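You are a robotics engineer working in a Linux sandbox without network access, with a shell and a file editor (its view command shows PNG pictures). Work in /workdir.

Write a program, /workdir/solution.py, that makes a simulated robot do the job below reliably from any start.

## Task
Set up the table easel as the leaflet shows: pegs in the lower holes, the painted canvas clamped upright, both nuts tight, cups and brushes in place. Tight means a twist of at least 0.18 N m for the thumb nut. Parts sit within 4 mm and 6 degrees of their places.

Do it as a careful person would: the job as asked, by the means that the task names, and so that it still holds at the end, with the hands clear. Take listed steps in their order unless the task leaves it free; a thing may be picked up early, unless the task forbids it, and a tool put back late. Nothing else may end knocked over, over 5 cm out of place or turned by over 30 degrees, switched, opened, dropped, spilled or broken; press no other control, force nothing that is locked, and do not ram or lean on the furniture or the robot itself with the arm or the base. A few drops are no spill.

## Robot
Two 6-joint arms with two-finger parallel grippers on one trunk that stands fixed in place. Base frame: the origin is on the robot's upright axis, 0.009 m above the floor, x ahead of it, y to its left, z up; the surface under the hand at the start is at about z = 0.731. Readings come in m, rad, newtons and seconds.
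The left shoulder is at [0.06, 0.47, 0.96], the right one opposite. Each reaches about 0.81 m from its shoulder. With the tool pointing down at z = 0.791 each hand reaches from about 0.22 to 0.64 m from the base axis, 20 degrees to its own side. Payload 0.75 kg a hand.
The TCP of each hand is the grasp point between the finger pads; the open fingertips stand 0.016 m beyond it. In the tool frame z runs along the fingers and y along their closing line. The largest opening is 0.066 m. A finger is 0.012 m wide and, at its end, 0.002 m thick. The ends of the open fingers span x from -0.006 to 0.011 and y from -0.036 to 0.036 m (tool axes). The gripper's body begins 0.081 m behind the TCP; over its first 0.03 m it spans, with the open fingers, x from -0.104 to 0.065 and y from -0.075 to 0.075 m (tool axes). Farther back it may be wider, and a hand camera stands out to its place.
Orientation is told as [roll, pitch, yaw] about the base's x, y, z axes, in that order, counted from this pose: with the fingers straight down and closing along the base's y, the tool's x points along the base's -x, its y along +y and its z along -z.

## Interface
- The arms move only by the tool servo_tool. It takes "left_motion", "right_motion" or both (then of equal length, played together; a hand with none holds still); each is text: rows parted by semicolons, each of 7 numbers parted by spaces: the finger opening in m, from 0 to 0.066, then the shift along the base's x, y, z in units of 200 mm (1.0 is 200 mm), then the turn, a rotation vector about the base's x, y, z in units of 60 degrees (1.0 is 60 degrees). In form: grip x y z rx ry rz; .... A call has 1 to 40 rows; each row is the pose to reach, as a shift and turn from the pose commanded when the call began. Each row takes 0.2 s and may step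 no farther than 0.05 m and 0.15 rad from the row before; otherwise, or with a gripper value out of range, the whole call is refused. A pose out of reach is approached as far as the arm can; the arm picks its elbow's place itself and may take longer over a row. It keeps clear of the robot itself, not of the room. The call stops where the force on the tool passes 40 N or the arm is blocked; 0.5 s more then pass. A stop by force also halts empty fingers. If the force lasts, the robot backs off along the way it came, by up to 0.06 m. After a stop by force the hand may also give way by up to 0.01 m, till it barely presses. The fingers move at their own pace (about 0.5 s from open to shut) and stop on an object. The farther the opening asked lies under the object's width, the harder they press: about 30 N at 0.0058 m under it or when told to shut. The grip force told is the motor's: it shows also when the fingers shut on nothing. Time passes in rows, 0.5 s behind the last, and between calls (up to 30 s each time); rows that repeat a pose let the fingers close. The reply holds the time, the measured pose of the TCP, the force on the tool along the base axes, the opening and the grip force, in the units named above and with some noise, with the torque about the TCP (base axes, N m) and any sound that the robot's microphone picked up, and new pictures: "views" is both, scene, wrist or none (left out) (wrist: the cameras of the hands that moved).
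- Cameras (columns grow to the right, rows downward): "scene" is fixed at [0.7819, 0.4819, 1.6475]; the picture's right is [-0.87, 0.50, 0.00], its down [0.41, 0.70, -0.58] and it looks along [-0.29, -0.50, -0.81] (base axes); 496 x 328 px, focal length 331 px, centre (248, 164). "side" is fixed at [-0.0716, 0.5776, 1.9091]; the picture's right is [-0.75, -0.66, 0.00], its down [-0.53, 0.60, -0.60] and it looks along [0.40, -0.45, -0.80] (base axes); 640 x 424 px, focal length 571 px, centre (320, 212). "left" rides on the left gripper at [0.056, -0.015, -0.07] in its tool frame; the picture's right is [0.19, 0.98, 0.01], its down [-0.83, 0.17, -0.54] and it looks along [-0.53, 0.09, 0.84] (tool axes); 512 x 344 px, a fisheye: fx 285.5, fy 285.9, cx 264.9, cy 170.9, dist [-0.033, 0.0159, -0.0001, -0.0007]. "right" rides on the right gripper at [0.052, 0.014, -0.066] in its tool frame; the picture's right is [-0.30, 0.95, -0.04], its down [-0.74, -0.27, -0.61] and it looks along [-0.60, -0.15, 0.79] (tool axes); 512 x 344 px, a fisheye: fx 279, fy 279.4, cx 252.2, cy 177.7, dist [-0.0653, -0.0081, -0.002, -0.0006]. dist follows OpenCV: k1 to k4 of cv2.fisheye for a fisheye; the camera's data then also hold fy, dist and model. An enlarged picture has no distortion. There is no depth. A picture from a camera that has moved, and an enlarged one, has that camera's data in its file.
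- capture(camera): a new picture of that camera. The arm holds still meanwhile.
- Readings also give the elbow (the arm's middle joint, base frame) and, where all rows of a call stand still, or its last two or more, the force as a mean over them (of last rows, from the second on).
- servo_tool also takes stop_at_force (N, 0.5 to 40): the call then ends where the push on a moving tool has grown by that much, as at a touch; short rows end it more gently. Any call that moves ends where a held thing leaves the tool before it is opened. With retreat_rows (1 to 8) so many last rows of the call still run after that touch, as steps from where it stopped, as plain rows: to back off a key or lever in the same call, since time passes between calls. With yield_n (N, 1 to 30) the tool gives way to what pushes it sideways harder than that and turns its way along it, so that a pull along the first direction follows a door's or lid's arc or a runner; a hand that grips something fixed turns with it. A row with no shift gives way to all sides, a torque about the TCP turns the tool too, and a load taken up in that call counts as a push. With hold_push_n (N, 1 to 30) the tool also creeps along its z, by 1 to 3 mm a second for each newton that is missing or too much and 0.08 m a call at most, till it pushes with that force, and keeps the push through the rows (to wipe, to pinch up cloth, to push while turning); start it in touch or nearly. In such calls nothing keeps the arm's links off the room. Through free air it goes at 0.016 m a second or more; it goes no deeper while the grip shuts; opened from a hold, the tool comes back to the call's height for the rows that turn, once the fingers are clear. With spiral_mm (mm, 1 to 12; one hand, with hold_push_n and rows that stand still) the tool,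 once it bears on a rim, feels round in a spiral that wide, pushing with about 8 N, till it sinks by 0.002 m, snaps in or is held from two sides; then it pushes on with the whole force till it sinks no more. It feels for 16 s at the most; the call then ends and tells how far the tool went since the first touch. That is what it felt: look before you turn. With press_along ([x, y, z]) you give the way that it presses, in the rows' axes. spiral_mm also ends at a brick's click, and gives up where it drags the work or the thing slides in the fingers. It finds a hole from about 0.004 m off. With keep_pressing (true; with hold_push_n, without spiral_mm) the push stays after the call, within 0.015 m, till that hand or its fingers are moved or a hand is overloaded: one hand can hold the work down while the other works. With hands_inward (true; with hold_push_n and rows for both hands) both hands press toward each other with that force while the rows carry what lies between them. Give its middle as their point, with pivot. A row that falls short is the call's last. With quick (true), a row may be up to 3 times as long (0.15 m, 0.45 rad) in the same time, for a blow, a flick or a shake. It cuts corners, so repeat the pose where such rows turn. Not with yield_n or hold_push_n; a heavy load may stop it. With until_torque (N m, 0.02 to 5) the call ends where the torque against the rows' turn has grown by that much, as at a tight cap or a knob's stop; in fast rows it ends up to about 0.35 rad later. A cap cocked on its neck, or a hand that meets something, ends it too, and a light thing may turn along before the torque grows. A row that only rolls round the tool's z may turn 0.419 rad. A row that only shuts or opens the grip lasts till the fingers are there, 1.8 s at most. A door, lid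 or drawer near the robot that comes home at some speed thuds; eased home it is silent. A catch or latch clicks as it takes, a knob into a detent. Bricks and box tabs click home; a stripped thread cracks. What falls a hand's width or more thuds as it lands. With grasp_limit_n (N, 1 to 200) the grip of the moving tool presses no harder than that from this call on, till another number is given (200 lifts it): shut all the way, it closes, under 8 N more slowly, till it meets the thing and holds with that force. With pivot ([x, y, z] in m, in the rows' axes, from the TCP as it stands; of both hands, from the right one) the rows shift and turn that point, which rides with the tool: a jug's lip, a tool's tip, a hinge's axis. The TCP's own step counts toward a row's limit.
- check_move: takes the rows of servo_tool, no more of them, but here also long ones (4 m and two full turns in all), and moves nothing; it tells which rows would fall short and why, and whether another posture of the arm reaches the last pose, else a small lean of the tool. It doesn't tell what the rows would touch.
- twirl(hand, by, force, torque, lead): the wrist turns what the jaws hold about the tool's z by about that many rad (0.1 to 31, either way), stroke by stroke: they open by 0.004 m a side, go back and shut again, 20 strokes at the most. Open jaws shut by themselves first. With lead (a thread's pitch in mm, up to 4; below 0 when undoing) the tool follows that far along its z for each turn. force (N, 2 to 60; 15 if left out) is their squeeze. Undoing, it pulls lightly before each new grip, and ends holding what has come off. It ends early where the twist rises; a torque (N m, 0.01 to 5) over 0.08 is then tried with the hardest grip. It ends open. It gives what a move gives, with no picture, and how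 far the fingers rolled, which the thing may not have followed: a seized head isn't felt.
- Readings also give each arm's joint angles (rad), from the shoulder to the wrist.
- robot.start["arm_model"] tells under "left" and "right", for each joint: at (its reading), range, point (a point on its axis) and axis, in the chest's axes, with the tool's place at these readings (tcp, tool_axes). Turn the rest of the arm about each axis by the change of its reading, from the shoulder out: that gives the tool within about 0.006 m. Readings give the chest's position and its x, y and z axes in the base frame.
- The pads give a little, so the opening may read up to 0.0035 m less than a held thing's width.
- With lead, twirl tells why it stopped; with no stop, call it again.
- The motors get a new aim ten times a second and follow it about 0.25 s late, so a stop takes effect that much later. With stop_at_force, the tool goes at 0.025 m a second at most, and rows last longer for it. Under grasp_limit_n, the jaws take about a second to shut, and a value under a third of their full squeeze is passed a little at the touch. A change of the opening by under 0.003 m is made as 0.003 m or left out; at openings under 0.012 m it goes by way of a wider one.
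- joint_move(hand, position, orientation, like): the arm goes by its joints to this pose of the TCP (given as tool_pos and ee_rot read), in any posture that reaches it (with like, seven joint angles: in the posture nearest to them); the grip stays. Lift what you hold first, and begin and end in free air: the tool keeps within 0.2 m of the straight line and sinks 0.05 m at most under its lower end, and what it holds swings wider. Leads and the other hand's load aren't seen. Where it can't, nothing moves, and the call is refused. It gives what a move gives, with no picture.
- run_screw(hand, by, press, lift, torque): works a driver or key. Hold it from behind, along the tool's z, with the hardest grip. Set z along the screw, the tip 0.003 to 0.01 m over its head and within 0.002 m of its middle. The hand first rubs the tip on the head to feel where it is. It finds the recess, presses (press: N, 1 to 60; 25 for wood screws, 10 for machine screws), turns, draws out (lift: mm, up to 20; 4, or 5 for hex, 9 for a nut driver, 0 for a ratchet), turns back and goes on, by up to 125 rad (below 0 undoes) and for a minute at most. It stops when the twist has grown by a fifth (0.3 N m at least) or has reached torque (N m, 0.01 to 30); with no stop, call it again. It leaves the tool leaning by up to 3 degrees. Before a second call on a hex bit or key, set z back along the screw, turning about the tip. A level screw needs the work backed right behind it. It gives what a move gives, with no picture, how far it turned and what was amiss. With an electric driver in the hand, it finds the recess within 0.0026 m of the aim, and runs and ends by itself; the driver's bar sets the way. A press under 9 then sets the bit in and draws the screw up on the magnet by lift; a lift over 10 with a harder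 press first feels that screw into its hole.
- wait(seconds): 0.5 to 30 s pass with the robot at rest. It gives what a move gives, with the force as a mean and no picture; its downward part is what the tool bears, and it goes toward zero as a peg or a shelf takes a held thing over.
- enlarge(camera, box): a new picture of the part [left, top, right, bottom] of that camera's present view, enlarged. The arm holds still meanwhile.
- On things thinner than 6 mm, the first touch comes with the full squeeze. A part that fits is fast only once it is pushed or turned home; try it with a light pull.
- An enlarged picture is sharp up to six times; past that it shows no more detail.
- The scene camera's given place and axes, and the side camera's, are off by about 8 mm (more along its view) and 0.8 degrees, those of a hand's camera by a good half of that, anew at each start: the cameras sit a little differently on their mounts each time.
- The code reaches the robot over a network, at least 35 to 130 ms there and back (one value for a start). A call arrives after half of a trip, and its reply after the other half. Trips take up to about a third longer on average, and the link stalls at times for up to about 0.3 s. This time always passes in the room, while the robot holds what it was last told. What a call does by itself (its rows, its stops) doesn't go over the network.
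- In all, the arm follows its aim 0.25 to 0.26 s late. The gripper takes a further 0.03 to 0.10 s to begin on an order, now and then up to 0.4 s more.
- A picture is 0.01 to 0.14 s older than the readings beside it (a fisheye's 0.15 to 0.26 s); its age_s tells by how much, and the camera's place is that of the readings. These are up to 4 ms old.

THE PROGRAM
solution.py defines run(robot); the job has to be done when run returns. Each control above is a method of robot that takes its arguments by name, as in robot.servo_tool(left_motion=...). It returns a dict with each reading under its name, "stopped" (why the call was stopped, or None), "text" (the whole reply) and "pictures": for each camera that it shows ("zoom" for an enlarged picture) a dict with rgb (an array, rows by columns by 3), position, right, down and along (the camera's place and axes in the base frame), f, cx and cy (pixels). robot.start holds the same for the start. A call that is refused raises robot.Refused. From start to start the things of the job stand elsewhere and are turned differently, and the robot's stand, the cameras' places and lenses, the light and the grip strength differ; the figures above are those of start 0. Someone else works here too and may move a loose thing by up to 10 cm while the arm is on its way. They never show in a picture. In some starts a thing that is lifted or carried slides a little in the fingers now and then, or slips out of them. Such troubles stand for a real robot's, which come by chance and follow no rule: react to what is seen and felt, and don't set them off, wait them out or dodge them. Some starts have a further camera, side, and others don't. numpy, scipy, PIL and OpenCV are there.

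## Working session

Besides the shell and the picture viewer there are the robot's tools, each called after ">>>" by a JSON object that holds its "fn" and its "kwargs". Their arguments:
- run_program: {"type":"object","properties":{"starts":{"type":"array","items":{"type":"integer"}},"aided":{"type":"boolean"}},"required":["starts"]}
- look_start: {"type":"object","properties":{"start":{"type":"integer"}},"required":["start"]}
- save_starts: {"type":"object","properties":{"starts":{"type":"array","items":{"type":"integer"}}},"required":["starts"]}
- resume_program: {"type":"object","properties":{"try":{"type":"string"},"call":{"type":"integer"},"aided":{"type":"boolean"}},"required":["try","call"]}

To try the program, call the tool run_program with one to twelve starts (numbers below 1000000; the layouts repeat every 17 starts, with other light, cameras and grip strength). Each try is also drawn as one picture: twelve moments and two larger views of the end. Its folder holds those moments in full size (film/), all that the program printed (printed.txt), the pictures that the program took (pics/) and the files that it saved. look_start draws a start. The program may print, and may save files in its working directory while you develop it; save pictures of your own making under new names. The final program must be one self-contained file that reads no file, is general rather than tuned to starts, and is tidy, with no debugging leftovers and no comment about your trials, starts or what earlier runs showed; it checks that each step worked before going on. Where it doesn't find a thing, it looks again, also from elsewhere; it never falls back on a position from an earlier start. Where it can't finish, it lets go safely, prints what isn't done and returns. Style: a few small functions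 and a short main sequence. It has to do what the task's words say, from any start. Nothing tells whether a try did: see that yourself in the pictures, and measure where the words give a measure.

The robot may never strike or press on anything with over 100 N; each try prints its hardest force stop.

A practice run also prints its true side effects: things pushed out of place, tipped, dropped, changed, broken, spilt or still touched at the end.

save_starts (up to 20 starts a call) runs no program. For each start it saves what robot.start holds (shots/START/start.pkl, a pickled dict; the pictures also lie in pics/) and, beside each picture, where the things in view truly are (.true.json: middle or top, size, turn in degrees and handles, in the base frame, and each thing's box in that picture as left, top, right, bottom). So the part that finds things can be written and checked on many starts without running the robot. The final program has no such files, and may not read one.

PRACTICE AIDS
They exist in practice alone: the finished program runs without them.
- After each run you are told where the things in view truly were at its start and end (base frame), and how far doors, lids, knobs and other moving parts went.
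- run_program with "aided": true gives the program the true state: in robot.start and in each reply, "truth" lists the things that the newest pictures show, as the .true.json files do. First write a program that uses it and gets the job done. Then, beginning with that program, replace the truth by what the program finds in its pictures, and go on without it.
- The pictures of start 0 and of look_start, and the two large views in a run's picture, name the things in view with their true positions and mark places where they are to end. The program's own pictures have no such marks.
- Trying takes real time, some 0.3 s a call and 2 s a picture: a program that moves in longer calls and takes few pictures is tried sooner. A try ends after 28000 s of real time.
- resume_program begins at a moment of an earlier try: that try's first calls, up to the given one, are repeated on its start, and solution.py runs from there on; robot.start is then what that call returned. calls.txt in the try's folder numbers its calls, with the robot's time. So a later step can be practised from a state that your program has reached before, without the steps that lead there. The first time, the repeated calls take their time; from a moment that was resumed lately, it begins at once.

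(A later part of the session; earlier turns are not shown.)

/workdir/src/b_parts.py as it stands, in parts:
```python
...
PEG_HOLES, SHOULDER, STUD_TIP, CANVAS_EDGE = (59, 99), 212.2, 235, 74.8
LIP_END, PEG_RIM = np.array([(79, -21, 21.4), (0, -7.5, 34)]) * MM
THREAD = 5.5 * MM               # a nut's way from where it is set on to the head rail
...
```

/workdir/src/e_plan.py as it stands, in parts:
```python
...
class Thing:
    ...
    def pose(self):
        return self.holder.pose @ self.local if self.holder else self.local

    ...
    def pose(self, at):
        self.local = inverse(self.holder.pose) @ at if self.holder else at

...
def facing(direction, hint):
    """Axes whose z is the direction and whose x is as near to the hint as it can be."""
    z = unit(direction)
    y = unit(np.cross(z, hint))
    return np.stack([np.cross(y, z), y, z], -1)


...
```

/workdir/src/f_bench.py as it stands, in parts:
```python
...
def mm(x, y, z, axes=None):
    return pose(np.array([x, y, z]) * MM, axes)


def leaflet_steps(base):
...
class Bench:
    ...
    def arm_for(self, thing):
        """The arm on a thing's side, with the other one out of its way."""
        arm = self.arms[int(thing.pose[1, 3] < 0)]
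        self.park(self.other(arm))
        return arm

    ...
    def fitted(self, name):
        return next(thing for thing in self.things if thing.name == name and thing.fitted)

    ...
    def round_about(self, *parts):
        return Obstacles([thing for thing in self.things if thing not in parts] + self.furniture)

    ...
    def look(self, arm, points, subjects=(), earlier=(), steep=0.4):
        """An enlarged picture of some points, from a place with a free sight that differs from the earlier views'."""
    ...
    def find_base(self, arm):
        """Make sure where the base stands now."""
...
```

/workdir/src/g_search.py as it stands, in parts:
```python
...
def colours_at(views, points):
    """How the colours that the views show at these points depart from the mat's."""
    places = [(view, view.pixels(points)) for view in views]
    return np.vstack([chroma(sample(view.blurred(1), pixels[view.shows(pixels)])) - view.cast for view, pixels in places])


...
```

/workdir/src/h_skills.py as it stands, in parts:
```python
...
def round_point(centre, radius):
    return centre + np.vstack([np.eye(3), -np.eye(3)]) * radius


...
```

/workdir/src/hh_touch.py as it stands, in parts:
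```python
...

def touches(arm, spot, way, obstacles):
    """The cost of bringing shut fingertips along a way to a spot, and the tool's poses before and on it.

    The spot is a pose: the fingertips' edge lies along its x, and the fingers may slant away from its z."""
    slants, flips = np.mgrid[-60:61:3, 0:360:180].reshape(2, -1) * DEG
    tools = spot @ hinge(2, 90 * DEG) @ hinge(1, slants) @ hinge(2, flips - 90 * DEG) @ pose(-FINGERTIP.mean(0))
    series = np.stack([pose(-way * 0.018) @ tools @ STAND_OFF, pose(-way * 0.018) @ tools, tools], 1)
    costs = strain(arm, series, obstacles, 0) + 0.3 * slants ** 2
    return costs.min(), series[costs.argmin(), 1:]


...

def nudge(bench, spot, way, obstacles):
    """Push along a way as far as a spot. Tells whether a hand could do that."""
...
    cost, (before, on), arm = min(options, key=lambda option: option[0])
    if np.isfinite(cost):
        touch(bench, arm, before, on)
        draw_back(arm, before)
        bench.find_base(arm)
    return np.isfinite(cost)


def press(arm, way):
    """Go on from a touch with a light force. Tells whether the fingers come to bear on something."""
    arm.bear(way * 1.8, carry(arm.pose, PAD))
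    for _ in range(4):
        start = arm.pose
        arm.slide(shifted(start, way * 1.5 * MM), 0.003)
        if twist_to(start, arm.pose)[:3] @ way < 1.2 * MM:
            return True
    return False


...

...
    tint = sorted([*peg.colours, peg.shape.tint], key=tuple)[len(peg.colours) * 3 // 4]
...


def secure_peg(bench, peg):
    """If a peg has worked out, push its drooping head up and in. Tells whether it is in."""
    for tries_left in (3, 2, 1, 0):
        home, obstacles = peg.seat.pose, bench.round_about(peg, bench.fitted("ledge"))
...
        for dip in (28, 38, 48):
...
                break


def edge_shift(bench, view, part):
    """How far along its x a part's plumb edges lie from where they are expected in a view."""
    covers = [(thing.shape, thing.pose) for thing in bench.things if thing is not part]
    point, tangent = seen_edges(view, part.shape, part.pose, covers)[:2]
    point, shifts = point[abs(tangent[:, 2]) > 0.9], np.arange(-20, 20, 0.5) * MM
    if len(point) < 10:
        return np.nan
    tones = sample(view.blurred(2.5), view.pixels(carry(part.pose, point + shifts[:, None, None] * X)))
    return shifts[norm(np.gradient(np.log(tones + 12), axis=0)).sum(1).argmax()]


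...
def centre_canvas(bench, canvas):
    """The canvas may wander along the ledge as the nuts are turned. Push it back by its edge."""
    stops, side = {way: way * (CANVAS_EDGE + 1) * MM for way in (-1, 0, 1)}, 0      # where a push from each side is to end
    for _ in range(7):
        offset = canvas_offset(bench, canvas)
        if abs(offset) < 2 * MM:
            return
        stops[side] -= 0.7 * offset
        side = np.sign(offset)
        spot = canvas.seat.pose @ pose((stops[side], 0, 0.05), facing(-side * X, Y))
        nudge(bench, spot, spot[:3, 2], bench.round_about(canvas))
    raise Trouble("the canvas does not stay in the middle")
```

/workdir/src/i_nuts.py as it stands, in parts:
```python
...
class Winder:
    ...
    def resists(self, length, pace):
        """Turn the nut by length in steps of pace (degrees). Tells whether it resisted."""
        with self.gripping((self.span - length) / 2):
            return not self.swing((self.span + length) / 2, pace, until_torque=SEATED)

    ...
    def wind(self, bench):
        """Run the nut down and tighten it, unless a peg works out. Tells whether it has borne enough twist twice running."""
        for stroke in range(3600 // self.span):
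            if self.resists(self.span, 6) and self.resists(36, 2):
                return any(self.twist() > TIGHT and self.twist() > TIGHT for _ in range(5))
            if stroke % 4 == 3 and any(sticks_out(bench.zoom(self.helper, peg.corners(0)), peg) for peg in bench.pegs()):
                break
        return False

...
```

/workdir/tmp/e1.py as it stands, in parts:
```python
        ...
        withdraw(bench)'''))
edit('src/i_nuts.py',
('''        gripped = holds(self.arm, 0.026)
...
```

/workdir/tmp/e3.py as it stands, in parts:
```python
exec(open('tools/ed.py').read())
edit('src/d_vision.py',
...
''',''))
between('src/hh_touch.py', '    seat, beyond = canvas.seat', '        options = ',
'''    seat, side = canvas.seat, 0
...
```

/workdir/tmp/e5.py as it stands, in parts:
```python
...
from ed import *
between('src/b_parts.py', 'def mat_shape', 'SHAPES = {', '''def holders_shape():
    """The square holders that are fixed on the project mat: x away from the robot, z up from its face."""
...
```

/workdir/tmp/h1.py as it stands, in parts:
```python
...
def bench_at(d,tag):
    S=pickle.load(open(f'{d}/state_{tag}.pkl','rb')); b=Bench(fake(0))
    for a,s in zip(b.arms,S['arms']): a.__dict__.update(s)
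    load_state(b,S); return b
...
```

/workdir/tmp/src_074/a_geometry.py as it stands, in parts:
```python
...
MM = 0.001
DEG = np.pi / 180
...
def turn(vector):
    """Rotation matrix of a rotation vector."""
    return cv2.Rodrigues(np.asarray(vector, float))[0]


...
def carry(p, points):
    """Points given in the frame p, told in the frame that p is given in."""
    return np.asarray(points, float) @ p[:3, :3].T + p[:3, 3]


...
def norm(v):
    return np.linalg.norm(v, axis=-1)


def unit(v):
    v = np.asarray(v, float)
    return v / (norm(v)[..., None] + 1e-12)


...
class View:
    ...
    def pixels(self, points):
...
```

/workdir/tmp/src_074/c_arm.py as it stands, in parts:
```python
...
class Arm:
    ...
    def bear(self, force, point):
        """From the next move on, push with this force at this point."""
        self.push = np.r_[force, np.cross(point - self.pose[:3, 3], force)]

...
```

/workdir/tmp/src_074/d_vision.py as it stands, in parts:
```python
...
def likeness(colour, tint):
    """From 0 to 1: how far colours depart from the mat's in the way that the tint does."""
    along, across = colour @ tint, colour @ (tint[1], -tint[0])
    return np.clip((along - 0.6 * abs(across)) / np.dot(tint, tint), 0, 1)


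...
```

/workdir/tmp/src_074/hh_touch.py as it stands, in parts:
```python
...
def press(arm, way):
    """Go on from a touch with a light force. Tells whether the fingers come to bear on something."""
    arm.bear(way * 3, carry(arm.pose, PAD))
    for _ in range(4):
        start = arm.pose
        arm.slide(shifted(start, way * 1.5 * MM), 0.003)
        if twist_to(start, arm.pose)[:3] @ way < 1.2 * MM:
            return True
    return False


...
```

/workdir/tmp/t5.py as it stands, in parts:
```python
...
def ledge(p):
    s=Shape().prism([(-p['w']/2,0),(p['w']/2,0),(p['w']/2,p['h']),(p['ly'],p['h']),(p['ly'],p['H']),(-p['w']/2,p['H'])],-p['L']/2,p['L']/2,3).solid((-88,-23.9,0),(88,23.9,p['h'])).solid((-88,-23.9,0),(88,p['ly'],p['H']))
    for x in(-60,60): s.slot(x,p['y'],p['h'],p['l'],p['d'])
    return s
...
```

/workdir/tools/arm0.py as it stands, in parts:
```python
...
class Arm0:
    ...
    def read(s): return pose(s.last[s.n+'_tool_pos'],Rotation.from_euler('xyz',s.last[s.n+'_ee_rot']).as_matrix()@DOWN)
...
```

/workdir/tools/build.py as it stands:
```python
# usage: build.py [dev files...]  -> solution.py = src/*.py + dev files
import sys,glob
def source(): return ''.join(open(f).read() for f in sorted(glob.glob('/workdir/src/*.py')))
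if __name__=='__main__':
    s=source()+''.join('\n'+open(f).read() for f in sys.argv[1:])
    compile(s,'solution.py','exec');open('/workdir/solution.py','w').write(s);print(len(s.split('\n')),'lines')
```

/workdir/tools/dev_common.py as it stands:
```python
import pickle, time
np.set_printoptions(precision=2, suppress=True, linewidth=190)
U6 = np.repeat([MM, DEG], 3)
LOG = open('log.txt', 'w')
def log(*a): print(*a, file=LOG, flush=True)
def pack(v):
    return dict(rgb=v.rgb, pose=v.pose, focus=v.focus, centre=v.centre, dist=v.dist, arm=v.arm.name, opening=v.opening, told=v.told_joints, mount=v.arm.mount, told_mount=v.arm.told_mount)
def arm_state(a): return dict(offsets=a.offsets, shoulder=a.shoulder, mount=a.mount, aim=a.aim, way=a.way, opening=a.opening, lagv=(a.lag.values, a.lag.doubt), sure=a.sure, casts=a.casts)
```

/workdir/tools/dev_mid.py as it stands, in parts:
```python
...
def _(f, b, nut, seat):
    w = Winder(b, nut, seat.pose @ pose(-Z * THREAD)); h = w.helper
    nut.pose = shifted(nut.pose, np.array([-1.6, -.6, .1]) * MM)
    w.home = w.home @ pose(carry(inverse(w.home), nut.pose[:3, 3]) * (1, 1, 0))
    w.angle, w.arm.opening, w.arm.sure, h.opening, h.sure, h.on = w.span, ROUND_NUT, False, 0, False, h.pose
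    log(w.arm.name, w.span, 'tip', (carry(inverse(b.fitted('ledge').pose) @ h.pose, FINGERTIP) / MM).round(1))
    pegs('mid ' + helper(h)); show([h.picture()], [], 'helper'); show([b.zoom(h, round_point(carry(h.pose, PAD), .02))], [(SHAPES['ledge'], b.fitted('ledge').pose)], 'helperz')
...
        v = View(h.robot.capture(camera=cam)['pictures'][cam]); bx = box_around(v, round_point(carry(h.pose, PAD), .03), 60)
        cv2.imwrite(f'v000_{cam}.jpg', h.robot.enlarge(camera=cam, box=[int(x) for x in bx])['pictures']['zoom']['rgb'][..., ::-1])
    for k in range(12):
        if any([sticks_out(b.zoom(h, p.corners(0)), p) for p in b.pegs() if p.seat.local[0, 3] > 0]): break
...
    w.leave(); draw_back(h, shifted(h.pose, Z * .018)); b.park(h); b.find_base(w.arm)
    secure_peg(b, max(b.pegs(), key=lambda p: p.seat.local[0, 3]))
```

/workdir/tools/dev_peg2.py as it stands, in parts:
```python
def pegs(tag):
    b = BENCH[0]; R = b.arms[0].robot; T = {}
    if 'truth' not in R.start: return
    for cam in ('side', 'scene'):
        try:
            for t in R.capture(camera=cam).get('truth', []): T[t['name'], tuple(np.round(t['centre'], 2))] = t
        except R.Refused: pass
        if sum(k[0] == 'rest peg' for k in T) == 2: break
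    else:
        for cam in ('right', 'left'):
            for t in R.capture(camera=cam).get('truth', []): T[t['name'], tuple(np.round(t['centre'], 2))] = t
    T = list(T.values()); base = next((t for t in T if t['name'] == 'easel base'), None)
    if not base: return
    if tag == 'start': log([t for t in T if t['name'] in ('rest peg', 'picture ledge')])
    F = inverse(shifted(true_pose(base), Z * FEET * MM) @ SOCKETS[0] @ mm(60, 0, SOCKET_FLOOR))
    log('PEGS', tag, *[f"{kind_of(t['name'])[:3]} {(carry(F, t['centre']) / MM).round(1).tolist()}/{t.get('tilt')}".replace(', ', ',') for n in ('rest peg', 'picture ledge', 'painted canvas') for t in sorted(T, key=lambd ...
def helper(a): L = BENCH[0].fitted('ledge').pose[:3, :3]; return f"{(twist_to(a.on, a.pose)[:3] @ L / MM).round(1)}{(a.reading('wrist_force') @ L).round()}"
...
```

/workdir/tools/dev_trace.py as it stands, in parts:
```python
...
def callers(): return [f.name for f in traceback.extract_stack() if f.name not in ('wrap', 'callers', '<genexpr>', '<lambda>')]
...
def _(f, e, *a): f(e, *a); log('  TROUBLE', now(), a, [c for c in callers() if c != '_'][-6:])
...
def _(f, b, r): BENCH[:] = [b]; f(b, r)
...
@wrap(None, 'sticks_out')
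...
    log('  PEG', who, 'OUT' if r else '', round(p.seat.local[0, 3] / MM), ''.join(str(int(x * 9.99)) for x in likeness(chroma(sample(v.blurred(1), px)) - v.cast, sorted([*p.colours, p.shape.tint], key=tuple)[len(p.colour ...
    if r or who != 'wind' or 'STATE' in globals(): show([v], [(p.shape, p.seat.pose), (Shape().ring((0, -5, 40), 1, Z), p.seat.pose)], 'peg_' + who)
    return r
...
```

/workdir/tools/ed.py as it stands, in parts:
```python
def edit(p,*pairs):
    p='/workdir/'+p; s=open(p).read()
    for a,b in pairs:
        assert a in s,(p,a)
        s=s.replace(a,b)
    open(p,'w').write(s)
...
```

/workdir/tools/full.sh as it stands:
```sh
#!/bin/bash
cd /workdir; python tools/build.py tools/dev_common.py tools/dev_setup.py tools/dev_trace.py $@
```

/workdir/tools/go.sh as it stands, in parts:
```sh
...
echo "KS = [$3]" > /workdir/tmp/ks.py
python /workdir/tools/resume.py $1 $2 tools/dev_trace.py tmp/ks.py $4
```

View /workdir/tmp/m.png

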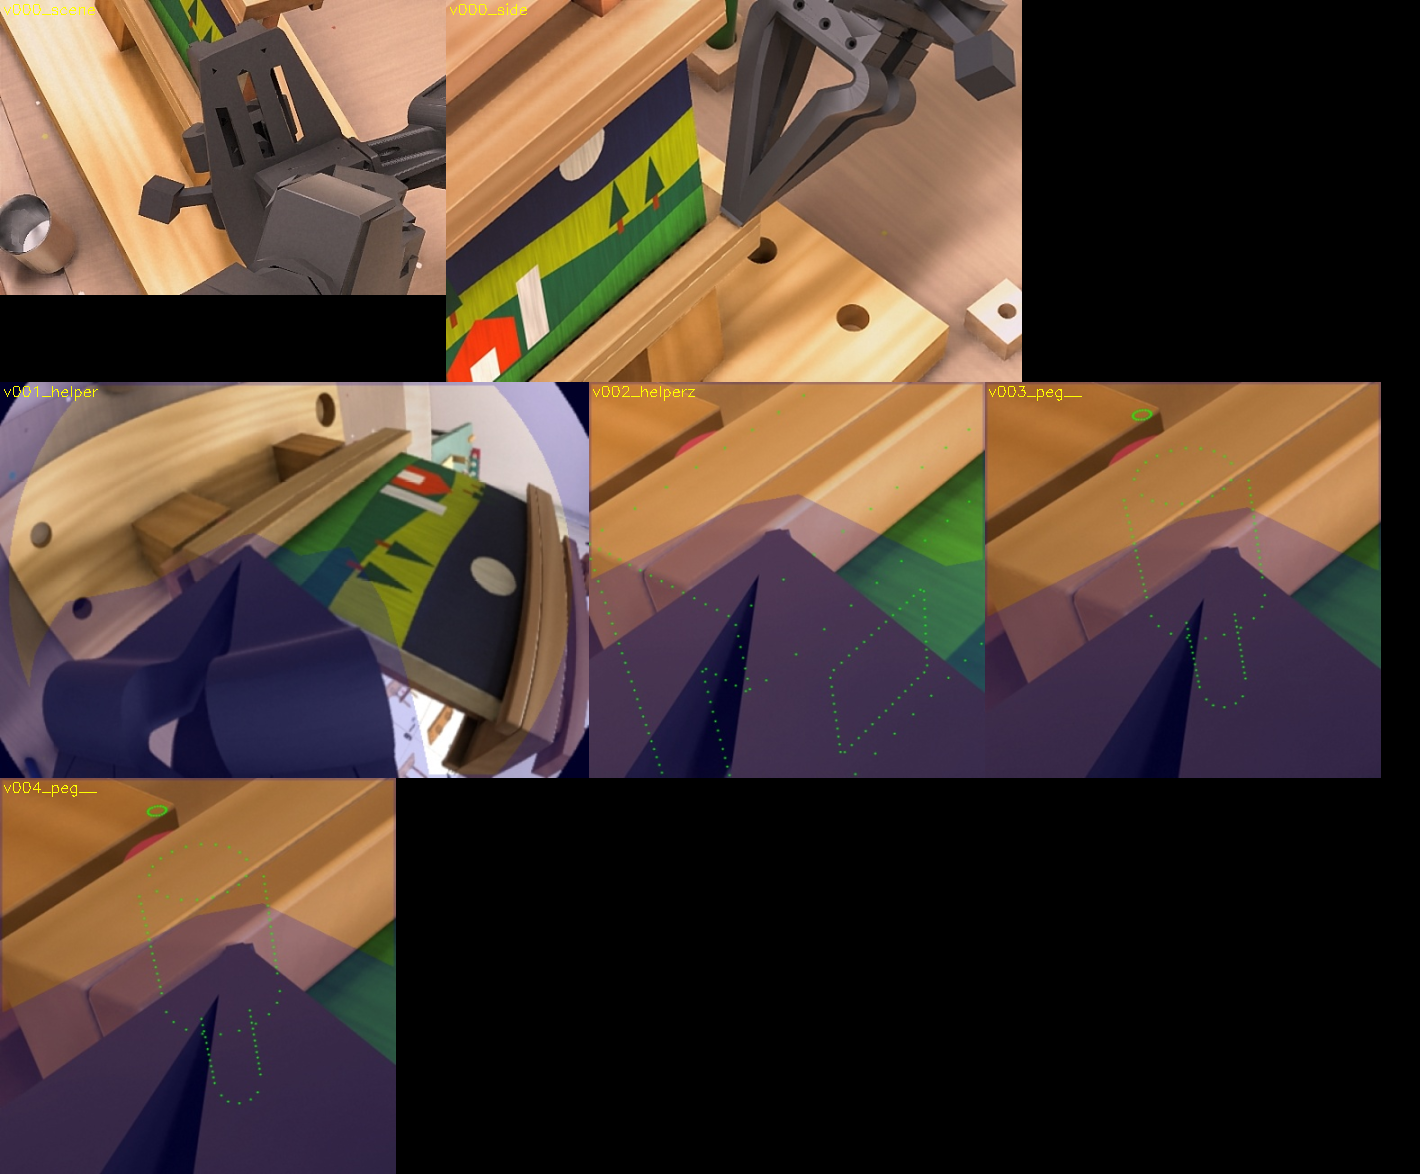

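```bash
cd /workdir && python - <<'E'
exec(open('tools/ed.py').read())
edit('src/b_parts.py',("(0, -5, 34)","(0, -7.5, 34)"))
s=open('src/hh_touch.py').read()
a,b=s.index('def before_peg'),s.index('def edge_shift')
s=s[:a]+'''def sticks_out(view, peg, by=4 * MM):
    """Whether a view shows the colour of a peg's head so far in front of its place under the ledge."""
    tint = sorted([*peg.colours, peg.shape.tint], key=tuple)[len(peg.colours) * 3 // 4]
    points = carry(peg.seat.pose, round_point(PEG_RIM + Z * by, 0.7 * MM))
    return (likeness(colours_at([view], points), tint) > 0.62).sum() > len(points) / 2


def secure_peg(bench, peg):
    """If a peg has worked out, push its drooping head up and in. Tells whether it is in."""
    for tries_left in (3, 2, 1, 0):
        home, obstacles = peg.seat.pose, bench.round_about(peg, bench.fitted("ledge"))
        view = bench.look(bench.arm_for(peg), carry(home, round_point(PEG_RIM + Z * 2 * MM, 2 * MM)), [peg])
        if not (tries_left and sticks_out(view, peg, 2.5 * MM)):
            return not sticks_out(view, peg)
        for dip in (28, 38, 48):
            spot = home @ mm(0, -2, 31, turn(-X * dip * DEG) @ facing(-Z, Y)) @ mm(-8, 0, 0)
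            if nudge(bench, spot, home[:3, :3] @ unit(0.3 * Y - Z), obstacles):
                break


'''+s[b:]
open('src/hh_touch.py','w').write(s)
edit('src/hh_touch.py',("arm.bear(way * 3,","arm.bear(way * 1.8,"))
edit('tools/dev_trace.py',("""def _(f, v, p):
    r = f(v, p); px = v.pixels(carry(p.seat.pose, PEG_RIM + np.arange(-2, 15, 2)[:, None] * Z * MM)); who = callers()[-2]
""","""def _(f, v, p, *k):
    r = f(v, p, *k); px = v.pixels(carry(p.seat.pose, PEG_RIM + np.arange(-3, 9)[:, None] * Z * MM)); who = callers()[-2]
    if who == 'secure_peg' and not k and not r: return r
"""))
edit('tools/dev_mid.py',("w.resists(w.span, 6); pegs(f'k{k} ' + helper(h))","w.count = 1; w.resists(w.span, 6)"),("for cam in ('side', 'scene'):","for cam in ():"))
E
tools/go.sh 074_start143 n9 "9" "tools/dev_peg2.py tools/dev_mid.py"
```

```text
2672 lines
try 074_start143 call 810
```

>>> {"fn": "resume_program", "kwargs": {"try": "074_start143", "call": 840, "aided": true}}

```text
start 143: the program ran to its end; ended at 1759 s after 137 calls; force stops 0; side effects: none; picture: runs/080_start143/film.png
truly, at the start (base frame, m): easel base middle [0.373, -0.008, 0.771], turned -87.0 degrees; easel upright middle [0.572, 0.103, 0.858], turned 88.0 degrees; rest peg middle [0.594, -0.341, 0.757], turned -36.0 degrees; easel upright middle [0.567, -0.037, 0.858], turned 88.0 degrees; rest peg middle [0.334, -0.288, 0.757], turned -79.0 degrees; cross rail middle [0.31, 0.292, 0.747], turned 86.0 degrees; picture ledge middle [0.402, 0.28, 0.751], turned 83.0 degrees; top clamp middle [0.485, 0.258, 0.75], turned 93.0 degrees; head rail middle [0.575, 0.266, 0.746], turned 101.0 degrees; painted canvas middle [0.568, -0.272, 0.79], turned 88.0 degrees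; dipper cup middle [0.262, -0.061, 0.757], turned -17.0 degrees; dipper cup middle [0.422, -0.391, 0.759], turned -89.0 degrees; blue stencil brush middle [0.453, -0.247, 0.801], turned -156.0 degrees; green stencil brush middle [0.47, -0.204, 0.796], turned 160.0 degrees; yellow stencil brush middle [0.465, -0.333, 0.791], turned 52.0 degrees; thumb nut middle [0.259, -0.396, 0.742], turned -125.0 degrees
truly, at the end (base frame, m): easel base middle [0.373, -0.008, 0.771], turned -87.0 degrees; easel upright middle [0.386, 0.054, 0.881], turned 93.0 degrees; rest peg middle [0.37, -0.067, 0.824], turned -99.0 degrees; easel upright middle [0.393, -0.066, 0.881], turned 93.0 degrees; cross rail middle [0.376, -0.008, 0.806], turned 93.0 degrees; picture ledge middle [0.373, -0.007, 0.84], turned -87.0 degrees; top clamp middle [0.395, -0.005, 0.945], turned -87.0 degrees; head rail middle [0.409, -0.004, 0.979], turned 93.0 degrees; painted canvas middle [0.377, -0.007, 0.894], turned -86.0 degrees; dipper cup middle [0.261, -0.061, 0.757], turned -16.0 degrees; dipper cup middle [0.422, -0.391, 0.759], turned -89.0 degrees; blue stencil brush middle [0.453, -0.247, 0.801], turned -156.0 degrees; green stencil brush middle [0.47, -0.203, 0.796], turned 160.0 degrees; yellow stencil brush middle [0.465, -0.333, 0.791], turned 52.0 degrees; thumb nut middle [0.258, -0.396, 0.742], turned -125.0 degrees; thumb nut middle [0.407, 0.055, 0.994], turned 19.0 degrees
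fitted 10 [947 t1759 cpu6] MB 278
```

```bash
cd /workdir; cut -c1-220 runs/080_start143/log.txt | grep -v "register\|^\[{"
```

```text
left 135 tip [[ 77.6 -11.   19.5]
 [ 77.3 -26.7  16.3]]
PEGS mid [0. 0. 0.][0. 0. 7.] led [-0.1,-10.1,75.3]/3 can [0.1,-15.5,129.2]/11 [817 t1538 cpu2]
  PEG _  60 000080000000 [ 72.  83. 105.]
  PEG _  60 000080000000 [ 72.  83. 105.]
  PEG _  60 000070000000 [ 72.  83. 105.]
  PEG _  60 000058000000 [ 72.  83. 105.]
  PEG _  60 000048000000 [ 72.  83. 105.]
  PEG _  60 000048200000 [ 72.  83. 105.]
  PEG _  60 000038800000 [ 72.  83. 105.]
  PEG _  60 000028800000 [ 72.  83. 105.]
  PEG _  60 000028800000 [ 72.  83. 105.]
  PEG _ OUT 60 000008880000 [ 72.  83. 105.]
PEGS on [ 0.1 -0.1 -0.1][ 1. -0.  6.] peg [58.8,-11.2,57.9]/88 led [-0.2,-11.1,75.2]/3 can [0.1,-16.5,129.0]/12 [884 t1684 cpu3]
PEGS off peg [58.8,-11.2,57.9]/86 led [-0.1,-9.1,75.5]/6 can [0.2,-14.5,129.4]/12 [894 t1690 cpu3]
    13 find_base base moved [-0.1 -0.   0.  -0.  -0.  -0.2] sup 0.83 288 0.92
PEGS before peg [58.8,-11.2,57.9]/86 led [-0.1,-9.1,75.5]/6 can [0.2,-14.5,129.4]/12 [902 t1697 cpu3]
  PEG secure_peg OUT 60 069998830000 [151.  90. 119.]
  touch right [-0.7  -0.62  0.36] [-4.6  0.5 -2.1] [-2.6 -2.7  0.6] [911 t1716 cpu4]
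PEGS on [-0.7 -4.2 -2.9][ 3. -3.  0.] peg [-60.3,-9.0,58.3]/84 peg [58.8,-11.2,57.9]/85 led [-0.0,-8.1,75.7]/11 can [-0.8,-13.5,129.6]/12 [915 t1716 cpu4]
PEGS off peg [-60.3,-9.0,58.3]/84 peg [58.8,-11.2,57.9]/85 led [-0.1,-9.1,75.5]/7 can [0.2,-14.5,129.4]/13 [921 t1720 cpu4]
    15 find_base base moved [-0.4  0.3  0.   0.   0.   0.1] sup 0.93 418 0.92
  PEG secure_peg OUT 60 089988500000 [125. 106. 125.]
  touch right [-0.7  -0.62  0.36] [-4.3  0.7 -2.1] [-3.4 -3.1  1.1] [932 t1738 cpu5]
PEGS on [-0.9 -3.8 -2.8][ 3. -4.  0.] peg [-61.3,-8.9,58.3]/84 peg [58.8,-11.2,57.9]/84 led [-1.0,-8.1,75.7]/11 can [-0.8,-13.5,129.6]/12 [933 t1738 cpu5]
PEGS off peg [-61.3,-8.9,58.3]/83 peg [58.8,-11.3,58.9]/84 led [-1.0,-8.1,75.7]/11 can [-0.8,-13.5,129.6]/12 [939 t1742 cpu5]
    17 find_base base moved [-0.1 -0.8  0.   0.   0.   0. ] sup 0.91 374 0.93
  PEG secure_peg  60 999984000000 [148.  53. 155.]
STATE end call 945 time 1753.1
```

```bash
cd /workdir && python - <<'E'
exec(open('tools/ed.py').read())
edit('src/hh_touch.py',
("def touches(arm, spot, way, obstacles):","def touches(arm, spot, way, obstacles, slant_cost=0.3):"),
("+ 0.3 * slants ** 2","+ slant_cost * slants ** 2"),
('''def nudge(bench, spot, way, obstacles):
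    """Push along a way as far as a spot. Tells whether a hand could do that."""
    options = [(*touches(arm, spot, way, obstacles), arm) for arm in bench.arms]
    cost, (before, on), arm = min(options, key=lambda option: option[0])
''','''def nudge(bench, spots, way, obstacles):
    """Push along a way as far as one of the spots (the best come first), if a hand can do that."""
    options = [(rank, *touches(arm, spot, way, obstacles, 3), arm) for rank, spot in enumerate(spots) for arm in bench.arms]
    _, cost, (before, on), arm = min(options, key=lambda option: option[0] + option[1])
'''),
("""        bench.find_base(arm)
    return np.isfinite(cost)
""","""        bench.find_base(arm)
"""),
("""        for dip in (28, 38, 48):
            spot = home @ mm(0, -2, 31, turn(-X * dip * DEG) @ facing(-Z, Y)) @ mm(-8, 0, 0)
            if nudge(bench, spot, home[:3, :3] @ unit(0.3 * Y - Z), obstacles):
                break
""","""        spots = [home @ mm(0, -1.5, 30, turn(-X * dip * DEG) @ facing(-Z, Y)) @ mm(-8, 0, 0) for dip in range(24, 49, 8)]
        nudge(bench, spots, home[:3, :3] @ unit(0.3 * Y - Z), bench.round_about(peg, bench.fitted("ledge")))
"""),
("""home, obstacles = peg.seat.pose, bench.round_about(peg, bench.fitted("ledge"))""","home = peg.seat.pose"),
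("nudge(bench, spot, spot[:3, 2],","nudge(bench, [spot], spot[:3, 2],"))
edit('src/i_nuts.py',("stroke % 4 == 3","stroke % 3 == 2"))
E
python tools/build.py; cat > tmp/h7.py <<'E'
import sys; sys.path.insert(0,'/workdir/tmp')
import h1
from h1 import *
G=secure_peg.__globals__
for d in sorted(glob.glob('/workdir/runs/074_*')+glob.glob('/workdir/runs/070_start1[23][15]')):
    b=bench_at(d,'s11'); S=leaflet_steps(b.base); out=[]
    for t in b.things:
        if t.holder is b.base: t.seat = min((s for s in S if s.name == t.name), key=lambda s: norm(s.pose[:3, 3] - t.pose[:3, 3]))
    b.look=lambda *a:None; b.arm_for=lambda t:None; b.find_base=lambda a:None
    G['touch']=lambda b,a,be,on: out.append((on[:3,2]@S[5].pose[:3,:3]).round(2)); G['draw_back']=lambda *a:None
    for p in b.pegs():
        L=[0,0,1]; G['sticks_out']=lambda *a:L.pop(); out.append(secure_peg(b,p))
    L=[0,-.004,.004]; G['canvas_offset']=lambda *a:L.pop(); centre_canvas(b,b.fitted('canvas'))
    print(d[-3:],*out)
E
timeout 200 python tmp/h7.py
```

```text
2435 lines
121 [-0.45  0.81 -0.36] True [-0.5   0.79 -0.35] True [-1.   -0.   -0.05] [ 1.  0. -0.]
125 [ 0.41  0.7  -0.59] True True [-0.99  0.   -0.1 ] [ 1. -0. -0.]
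131 [ 0.71  0.47 -0.53] True [-0.5   0.79 -0.35] True [-1.  0. -0.] [ 1.   -0.   -0.05]
135 [-0.16  0.9  -0.4 ] True [-0.31  0.87 -0.39] True [-0.95  0.   -0.31] [1. 0. 0.]
136 [ 0.05  0.91 -0.41] True [ 0.05  0.91 -0.41] True [-0.93 -0.   -0.36] [ 1.    0.   -0.05]
140 [-0.21  0.89 -0.4 ] True [-0.41  0.83 -0.37] True [-1.   -0.   -0.05] [ 1.  0. -0.]
143 [-0.    0.77 -0.64] True [ 0.05  0.76 -0.64] True [-0.99  0.   -0.1 ] [ 1.  0. -0.]
145 [-0.21  0.89 -0.4 ] True [-0.45  0.81 -0.36] True [-1.   -0.   -0.05] [1. 0. 0.]
146 [-0.36  0.85 -0.38] True [-0.26  0.88 -0.39] True [-1. -0.  0.] [ 1.  0. -0.]
149 [-0.41  0.83 -0.37] True [-0.31  0.87 -0.39] True [-1.  0.  0.] [ 1. -0. -0.]
150 [ 0.54  0.64 -0.54] True [-0.87  0.46 -0.2 ] True [-1.   -0.   -0.05] [ 0.95 -0.   -0.31]
```

```bash
cd /workdir && cp -r src tmp/src_081 && tools/full.sh
```

```text
2606 lines
```

>>> {"fn": "run_program", "kwargs": {"starts": [151,154,156,159,160,161,164,165]}}

```text
start 151: the program ran to its end; ended at 2944 s after 1674 calls; force stops 0; side effects: none; picture: runs/081_start151/film.png
truly, at the start (base frame, m): easel base middle [0.428, -0.025, 0.783], turned -77.0 degrees; easel upright middle [0.6, 0.1, 0.869], turned 96.0 degrees; rest peg middle [0.336, -0.11, 0.768], turned -2.0 degrees; easel upright middle [0.613, -0.039, 0.869], turned 96.0 degrees; rest peg middle [0.357, -0.273, 0.768], turned 49.0 degrees; cross rail middle [0.291, 0.297, 0.758], turned -67.0 degrees; picture ledge middle [0.385, 0.238, 0.762], turned 94.0 degrees; top clamp middle [0.489, 0.256, 0.761], turned 122.0 degrees; head rail middle [0.592, 0.388, 0.757], turned 10.0 degrees; painted canvas middle [0.644, -0.273, 0.801], turned 95.0 degrees; dipper cup middle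 [0.316, -0.177, 0.768], turned -15.0 degrees; dipper cup middle [0.591, -0.321, 0.77], turned 102.0 degrees; blue stencil brush middle [0.55, -0.346, 0.812], turned -106.0 degrees; green stencil brush middle [0.519, -0.236, 0.807], turned -168.0 degrees; yellow stencil brush middle [0.544, -0.282, 0.802], turned -39.0 degrees; thumb nut middle [0.35, -0.435, 0.754], turned 18.0 degrees
truly, at the end (base frame, m): easel base middle [0.426, -0.022, 0.783], turned -76.0 degrees; easel upright middle [0.428, 0.04, 0.892], turned 103.0 degrees; rest peg middle [0.409, 0.035, 0.834], turned -107.0 degrees; easel upright middle [0.456, -0.076, 0.892], turned 103.0 degrees; rest peg middle [0.437, -0.08, 0.834], turned 97.0 degrees; cross rail middle [0.429, -0.022, 0.818], turned 104.0 degrees; picture ledge middle [0.425, -0.023, 0.852], turned -76.0 degrees; top clamp middle [0.447, -0.017, 0.957], turned -76.0 degrees; head rail middle [0.46, -0.013, 0.991], turned -77.0 degrees; painted canvas middle [0.43, -0.021, 0.905], turned -75.0 degrees; dipper cup middle [0.363, 0.088, 0.778], turned -151.0 degrees; dipper cup middle [0.431, 0.105, 0.778], turned -82.0 degrees; blue stencil brush middle [0.501, -0.133, 0.82], turned -62.0 degrees; green stencil brush middle [0.456, -0.144, 0.815], turned -113.0 degrees; yellow stencil brush middle [0.412, -0.155, 0.81], turned 115.0 degrees; thumb nut middle [0.476, -0.071, 1.004], turned -172.0 degrees
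fitted 16 [1674 t2944 cpu290] MB 466

start 154: the program ran to its end; ended at 3063 s after 1751 calls; force stops 0; side effects: none; picture: runs/081_start154/film.png
truly, at the start (base frame, m): easel base middle [0.466, -0.111, 0.777], turned -100.0 degrees; easel upright middle [0.633, -0.015, 0.864], turned 88.0 degrees; rest peg middle [0.344, -0.102, 0.763], turned -111.0 degrees; easel upright middle [0.627, -0.155, 0.864], turned 88.0 degrees; rest peg middle [0.488, -0.358, 0.763], turned -129.0 degrees; cross rail middle [0.379, 0.175, 0.753], turned 88.0 degrees; picture ledge middle [0.453, 0.174, 0.757], turned 76.0 degrees; top clamp middle [0.574, 0.167, 0.756], turned 91.0 degrees; head rail middle [0.647, 0.174, 0.752], turned -78.0 degrees; painted canvas middle [0.628, -0.39, 0.796], turned 88.0 degrees; dipper cup middle [0.441, -0.288, 0.765], turned 114.0 degrees; dipper cup middle [0.396, -0.554, 0.759], turned 34.0 degrees; blue stencil brush middle [0.531, -0.43, 0.807], turned 90.0 degrees; green stencil brush middle [0.531, -0.321, 0.802], turned 120.0 degrees; yellow stencil brush middle [0.504, -0.392, 0.797], turned -60.0 degrees; thumb nut middle [0.389, -0.398, 0.754], turned 12.0 degrees
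truly, at the end (base frame, m): easel base middle [0.467, -0.111, 0.777], turned -100.0 degrees; easel upright middle [0.493, -0.055, 0.887], turned 80.0 degrees; rest peg middle [0.474, -0.052, 0.829], turned -94.0 degrees; easel upright middle [0.473, -0.173, 0.887], turned 80.0 degrees; rest peg middle [0.454, -0.169, 0.829], turned 78.0 degrees; cross rail middle [0.47, -0.112, 0.812], turned 80.0 degrees; picture ledge middle [0.465, -0.111, 0.846], turned -100.0 degrees; top clamp middle [0.488, -0.115, 0.951], turned -100.0 degrees; head rail middle [0.502, -0.117, 0.985], turned -100.0 degrees; painted canvas middle [0.47, -0.113, 0.9], turned -100.0 degrees; dipper cup middle [0.454, 0.015, 0.773], turned 49.0 degrees; dipper cup middle [0.523, 0.002, 0.773], turned -117.0 degrees; blue stencil brush middle [0.49, -0.244, 0.815], turned -138.0 degrees; green stencil brush middle [0.445, -0.235, 0.81], turned -180.0 degrees; yellow stencil brush middle [0.4, -0.227, 0.805], turned -55.0 degrees; thumb nut middle [0.514, -0.059, 0.999], turned 124.0 degrees
fitted 16 [1751 t3062 cpu341] MB 507

start 156: the program ran to its end; ended at 2980 s after 1705 calls; force stops 0; side effects: none; picture: runs/081_start156/film.png
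truly, at the start (base frame, m): easel base middle [0.416, -0.03, 0.783], turned -93.0 degrees; easel upright middle [0.598, 0.081, 0.869], turned 85.0 degrees; rest peg middle [0.305, -0.033, 0.768], turned 102.0 degrees; easel upright middle [0.587, -0.059, 0.869], turned 85.0 degrees; rest peg middle [0.286, -0.228, 0.768], turned 96.0 degrees; cross rail middle [0.341, 0.265, 0.758], turned 66.0 degrees; picture ledge middle [0.445, 0.237, 0.762], turned 100.0 degrees; top clamp middle [0.533, 0.221, 0.761], turned 83.0 degrees; head rail middle [0.618, 0.339, 0.757], turned 154.0 degrees; painted canvas middle [0.578, -0.294, 0.801], turned 85.0 degrees; dipper cup middle [0.351, -0.268, 0.77], turned -24.0 degrees; dipper cup middle [0.42, -0.451, 0.764], turned -45.0 degrees; blue stencil brush middle [0.478, -0.286, 0.812], turned -66.0 degrees; green stencil brush middle [0.483, -0.221, 0.807], turned -146.0 degrees; yellow stencil brush middle [0.451, -0.361, 0.802], turned 47.0 degrees; thumb nut middle [0.414, -0.275, 0.759], turned -113.0 degrees
truly, at the end (base frame, m): easel base middle [0.416, -0.03, 0.783], turned -93.0 degrees; easel upright middle [0.436, 0.028, 0.892], turned 87.0 degrees; easel upright middle [0.43, -0.09, 0.892], turned 87.0 degrees; rest peg middle [0.41, -0.09, 0.834], turned 92.0 degrees; cross rail middle [0.419, -0.031, 0.818], turned -93.0 degrees; picture ledge middle [0.415, -0.03, 0.852], turned -93.0 degrees; top clamp middle [0.438, -0.031, 0.956], turned -93.0 degrees; head rail middle [0.451, -0.032, 0.991], turned 86.0 degrees; painted canvas middle [0.42, -0.031, 0.905], turned -93.0 degrees; dipper cup middle [0.388, 0.093, 0.778], turned 38.0 degrees; dipper cup middle [0.457, 0.09, 0.778], turned 136.0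 degrees; blue stencil brush middle [0.456, -0.158, 0.82], turned -49.0 degrees; green stencil brush middle [0.41, -0.156, 0.815], turned 37.0 degrees; yellow stencil brush middle [0.365, -0.154, 0.81], turned 63.0 degrees; thumb nut middle [0.451, -0.091, 1.004], turned -129.0 degrees; thumb nut middle [0.456, 0.027, 1.004], turned 85.0 degrees
fitted 16 [1705 t2980 cpu352] MB 446

start 159: the program ran to its end; ended at 2728 s after 1522 calls; force stops 0; side effects: none; picture: runs/081_start159/film.png
truly, at the start (base frame, m): easel base middle [0.456, -0.05, 0.772], turned 78.0 degrees; easel upright middle [0.631, 0.079, 0.858], turned 86.0 degrees; rest peg middle [0.535, -0.26, 0.757], turned 90.0 degrees; easel upright middle [0.619, -0.06, 0.858], turned 85.0 degrees; rest peg middle [0.369, -0.223, 0.757], turned 99.0 degrees; cross rail middle [0.36, 0.252, 0.747], turned 84.0 degrees; picture ledge middle [0.451, 0.269, 0.751], turned 78.0 degrees; top clamp middle [0.555, 0.27, 0.75], turned -82.0 degrees; head rail middle [0.644, 0.275, 0.746], turned 91.0 degrees; painted canvas middle [0.609, -0.295, 0.79], turned 85.0 degrees; dipper cup middle [0.419, -0.25, 0.76], turned -107.0 degrees; dipper cup middle [0.458, -0.471, 0.754], turned -64.0 degrees; blue stencil brush middle [0.5, -0.326, 0.801], turned 17.0 degrees; green stencil brush middle [0.509, -0.287, 0.796], turned -66.0 degrees; yellow stencil brush middle [0.515, -0.222, 0.791], turned -64.0 degrees; thumb nut middle [0.619, -0.404, 0.748], turned -27.0 degrees
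truly, at the end (base frame, m): easel base middle [0.457, -0.051, 0.772], turned 77.0 degrees; easel upright middle [0.454, 0.01, 0.881], turned 77.0 degrees; rest peg middle [0.473, 0.007, 0.823], turned -111.0 degrees; easel upright middle [0.428, -0.106, 0.881], turned 78.0 degrees; rest peg middle [0.447, -0.11, 0.824], turned 89.0 degrees; cross rail middle [0.454, -0.051, 0.807], turned 77.0 degrees; picture ledge middle [0.458, -0.052, 0.841], turned 77.0 degrees; top clamp middle [0.435, -0.046, 0.945], turned 77.0 degrees; head rail middle [0.423, -0.044, 0.98], turned 76.0 degrees; painted canvas middle [0.454, -0.049, 0.894], turned 77.0 degrees; dipper cup middle [0.464, -0.178, 0.768], turned 125.0 degrees; dipper cup middle [0.396, -0.162, 0.768], turned -159.0 degrees; blue stencil brush middle [0.439, 0.082, 0.809], turned 83.0 degrees; green stencil brush middle [0.484, 0.072, 0.804], turned 72.0 degrees; yellow stencil brush middle [0.529, 0.061, 0.799], turned 65.0 degrees; thumb nut middle [0.433, 0.015, 0.993], turned 57.0 degrees
fitted 16 [1522 t2728 cpu252] MB 477

start 160: the program ran to its end; ended at 2746 s after 1550 calls; force stops 0; side effects: none; picture: runs/081_start160/film.png
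truly, at the start (base frame, m): easel base middle [0.373, -0.008, 0.771], turned -87.0 degrees; easel upright middle [0.572, 0.103, 0.858], turned 88.0 degrees; rest peg middle [0.594, -0.341, 0.757], turned -36.0 degrees; easel upright middle [0.567, -0.037, 0.858], turned 88.0 degrees; rest peg middle [0.334, -0.288, 0.757], turned -79.0 degrees; cross rail middle [0.31, 0.292, 0.747], turned 86.0 degrees; picture ledge middle [0.402, 0.28, 0.751], turned 83.0 degrees; top clamp middle [0.485, 0.258, 0.75], turned 93.0 degrees; head rail middle [0.575, 0.266, 0.746], turned 101.0 degrees; painted canvas middle [0.568, -0.272, 0.79], turned 88.0 degrees; dipper cup middle [0.262, -0.061, 0.757], turned -17.0 degrees; dipper cup middle [0.422, -0.391, 0.759], turned -89.0 degrees; blue stencil brush middle [0.453, -0.247, 0.801], turned -156.0 degrees; green stencil brush middle [0.47, -0.204, 0.796], turned 160.0 degrees; yellow stencil brush middle [0.465, -0.333, 0.791], turned 52.0 degrees; thumb nut middle [0.259, -0.396, 0.742], turned -125.0 degrees
truly, at the end (base frame, m): easel base middle [0.373, -0.009, 0.771], turned -87.0 degrees; easel upright middle [0.386, 0.052, 0.881], turned 93.0 degrees; rest peg middle [0.374, -0.068, 0.823], turned -97.0 degrees; easel upright middle [0.393, -0.067, 0.881], turned 93.0 degrees; cross rail middle [0.376, -0.009, 0.806], turned -87.0 degrees; picture ledge middle [0.372, -0.009, 0.84], turned -87.0 degrees; top clamp middle [0.395, -0.008, 0.945], turned -87.0 degrees; head rail middle [0.408, -0.006, 0.979], turned 92.0 degrees; painted canvas middle [0.376, -0.009, 0.894], turned -87.0 degrees; dipper cup middle [0.332, 0.111, 0.767], turned 19.0 degrees; dipper cup middle [0.402, 0.115, 0.767], turned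 -1.0 degrees; blue stencil brush middle [0.426, -0.132, 0.809], turned -138.0 degrees; green stencil brush middle [0.38, -0.134, 0.804], turned -66.0 degrees; yellow stencil brush middle [0.334, -0.137, 0.799], turned 71.0 degrees; thumb nut middle [0.413, -0.066, 0.993], turned 77.0 degrees; thumb nut middle [0.407, 0.053, 0.993], turned -50.0 degrees
fitted 16 [1550 t2746 cpu238] MB 473

start 161: the program ran to its end; ended at 2710 s after 1540 calls; force stops 0; side effects: none; picture: runs/081_start161/film.png
truly, at the start (base frame, m): easel base middle [0.424, -0.158, 0.781], turned -72.0 degrees; easel upright middle [0.576, -0.032, 0.867], turned 87.0 degrees; rest peg middle [0.284, -0.07, 0.767], turned -51.0 degrees; easel upright middle [0.569, -0.172, 0.867], turned -96.0 degrees; rest peg middle [0.499, -0.415, 0.767], turned -54.0 degrees; cross rail middle [0.302, 0.176, 0.757], turned 86.0 degrees; picture ledge middle [0.425, 0.164, 0.76], turned 81.0 degrees; top clamp middle [0.517, 0.159, 0.76], turned -82.0 degrees; head rail middle [0.595, 0.209, 0.756], turned 132.0 degrees; painted canvas middle [0.568, -0.407, 0.8], turned 87.0 degrees; dipper cup middle [0.285, -0.118, 0.769], turned 32.0 degrees; dipper cup middle [0.367, -0.482, 0.769], turned -72.0 degrees; blue stencil brush middle [0.468, -0.402, 0.81], turned 85.0 degrees; green stencil brush middle [0.449, -0.33, 0.805], turned -77.0 degrees; yellow stencil brush middle [0.465, -0.467, 0.8], turned -9.0 degrees; thumb nut middle [0.285, -0.283, 0.757], turned -3.0 degrees
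truly, at the end (base frame, m): easel base middle [0.424, -0.158, 0.781], turned -71.0 degrees; easel upright middle [0.459, -0.209, 0.89], turned 108.0 degrees; rest peg middle [0.402, -0.102, 0.833], turned 141.0 degrees; easel upright middle [0.42, -0.096, 0.89], turned -71.0 degrees; rest peg middle [0.44, -0.215, 0.833], turned -41.0 degrees; cross rail middle [0.427, -0.157, 0.816], turned 109.0 degrees; picture ledge middle [0.423, -0.158, 0.85], turned -71.0 degrees; top clamp middle [0.445, -0.151, 0.955], turned -71.0 degrees; head rail middle [0.457, -0.145, 0.989], turned 108.0 degrees; painted canvas middle [0.427, -0.156, 0.904], turned -71.0 degrees; dipper cup middle [0.352, -0.053, 0.777], turned 93.0 degrees; dipper cup middle [0.418, -0.031, 0.777], turned 84.0 degrees; blue stencil brush middle [0.508, -0.262, 0.818], turned 135.0 degrees; green stencil brush middle [0.465, -0.277, 0.813], turned -128.0 degrees; yellow stencil brush middle [0.421, -0.292, 0.808], turned -174.0 degrees; thumb nut middle [0.44, -0.089, 1.003], turned 148.0 degrees
fitted 16 [1540 t2710 cpu289] MB 497

start 164: the program ran to its end; ended at 2932 s after 1651 calls; force stops 0; side effects: none; picture: runs/081_start164/film.png
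truly, at the start (base frame, m): easel base middle [0.39, -0.057, 0.773], turned -87.0 degrees; easel upright middle [0.581, -0.012, 0.859], turned 78.0 degrees; rest peg middle [0.247, -0.331, 0.753], turned 107.0 degrees; easel upright middle [0.575, -0.155, 0.859], turned -90.0 degrees; rest peg middle [0.26, -0.363, 0.759], turned 64.0 degrees; cross rail middle [0.365, 0.249, 0.749], turned 73.0 degrees; picture ledge middle [0.648, 0.227, 0.752], turned -147.0 degrees; top clamp middle [0.509, 0.199, 0.752], turned -115.0 degrees; head rail middle [0.461, 0.221, 0.748], turned 64.0 degrees; painted canvas middle [0.56, -0.36, 0.792], turned 83.0 degrees; dipper cup middle [0.385, -0.245, 0.761], turned 139.0 degrees; dipper cup middle [0.498, -0.415, 0.761], turned -47.0 degrees; blue stencil brush middle [0.461, -0.348, 0.802], turned 18.0 degrees; green stencil brush middle [0.453, -0.413, 0.797], turned 41.0 degrees; yellow stencil brush middle [0.473, -0.259, 0.792], turned -147.0 degrees; thumb nut middle [0.403, -0.34, 0.749], turned 176.0 degrees
truly, at the end (base frame, m): easel base middle [0.39, -0.057, 0.773], turned -87.0 degrees; easel upright middle [0.403, 0.003, 0.882], turned 92.0 degrees; rest peg middle [0.384, 0.002, 0.825], turned 85.0 degrees; easel upright middle [0.409, -0.116, 0.882], turned -88.0 degrees; rest peg middle [0.389, -0.117, 0.825], turned 63.0 degrees; cross rail middle [0.393, -0.057, 0.808], turned -87.0 degrees; picture ledge middle [0.389, -0.057, 0.842], turned -87.0 degrees; top clamp middle [0.412, -0.056, 0.947], turned -87.0 degrees; head rail middle [0.425, -0.056, 0.981], turned 92.0 degrees; painted canvas middle [0.393, -0.057, 0.896], turned -87.0 degrees; dipper cup middle [0.35, 0.063, 0.769], turned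 157.0 degrees; dipper cup middle [0.419, 0.066, 0.769], turned 68.0 degrees; blue stencil brush middle [0.442, -0.181, 0.81], turned 51.0 degrees; green stencil brush middle [0.396, -0.183, 0.805], turned 95.0 degrees; yellow stencil brush middle [0.349, -0.185, 0.8], turned 16.0 degrees; thumb nut middle [0.424, 0.004, 0.994], turned -73.0 degrees
fitted 16 [1651 t2932 cpu319] MB 484

start 165: the program ran to its end; ended at 2999 s after 1600 calls; force stops 0; side effects: none; picture: runs/081_start165/film.png
truly, at the start (base frame, m): easel base middle [0.391, -0.045, 0.771], turned 107.0 degrees; easel upright middle [0.617, 0.047, 0.857], turned 92.0 degrees; rest peg middle [0.472, -0.289, 0.757], turned 6.0 degrees; easel upright middle [0.593, -0.11, 0.857], turned 88.0 degrees; rest peg middle [0.324, -0.233, 0.757], turned -167.0 degrees; cross rail middle [0.354, 0.242, 0.747], turned -100.0 degrees; picture ledge middle [0.44, 0.248, 0.75], turned -95.0 degrees; top clamp middle [0.552, 0.205, 0.75], turned 106.0 degrees; head rail middle [0.673, 0.262, 0.745], turned 23.0 degrees; painted canvas middle [0.622, -0.328, 0.79], turned 89.0 degrees; dipper cup middle [0.564, -0.297, 0.759], turned -42.0 degrees; dipper cup middle [0.594, -0.427, 0.759], turned -91.0 degrees; blue stencil brush middle [0.501, -0.319, 0.8], turned 25.0 degrees; green stencil brush middle [0.512, -0.283, 0.795], turned 172.0 degrees; yellow stencil brush middle [0.522, -0.413, 0.79], turned -123.0 degrees; thumb nut middle [0.308, -0.328, 0.743], turned -51.0 degrees
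truly, at the end (base frame, m): easel base middle [0.391, -0.045, 0.771], turned 107.0 degrees; easel upright middle [0.358, 0.007, 0.88], turned 107.0 degrees; rest peg middle [0.377, 0.012, 0.823], turned 109.0 degrees; easel upright middle [0.392, -0.107, 0.88], turned 107.0 degrees; rest peg middle [0.411, -0.102, 0.823], turned -72.0 degrees; cross rail middle [0.388, -0.046, 0.806], turned 107.0 degrees; picture ledge middle [0.392, -0.045, 0.84], turned 107.0 degrees; top clamp middle [0.37, -0.052, 0.945], turned 107.0 degrees; head rail middle [0.357, -0.056, 0.979], turned -73.0 degrees; painted canvas middle [0.388, -0.047, 0.893], turned 107.0 degrees; dipper cup middle [0.46, -0.152, 0.767], turned -86.0 degrees; dipper cup middle [0.393, -0.172, 0.767], turned 38.0 degrees; blue stencil brush middle [0.31, 0.062, 0.808], turned 94.0 degrees; green stencil brush middle [0.354, 0.075, 0.803], turned -107.0 degrees; yellow stencil brush middle [0.398, 0.088, 0.798], turned -105.0 degrees; thumb nut middle [0.372, -0.113, 0.992], turned -114.0 degrees
fitted 16 [1600 t2999 cpu360] MB 519
```

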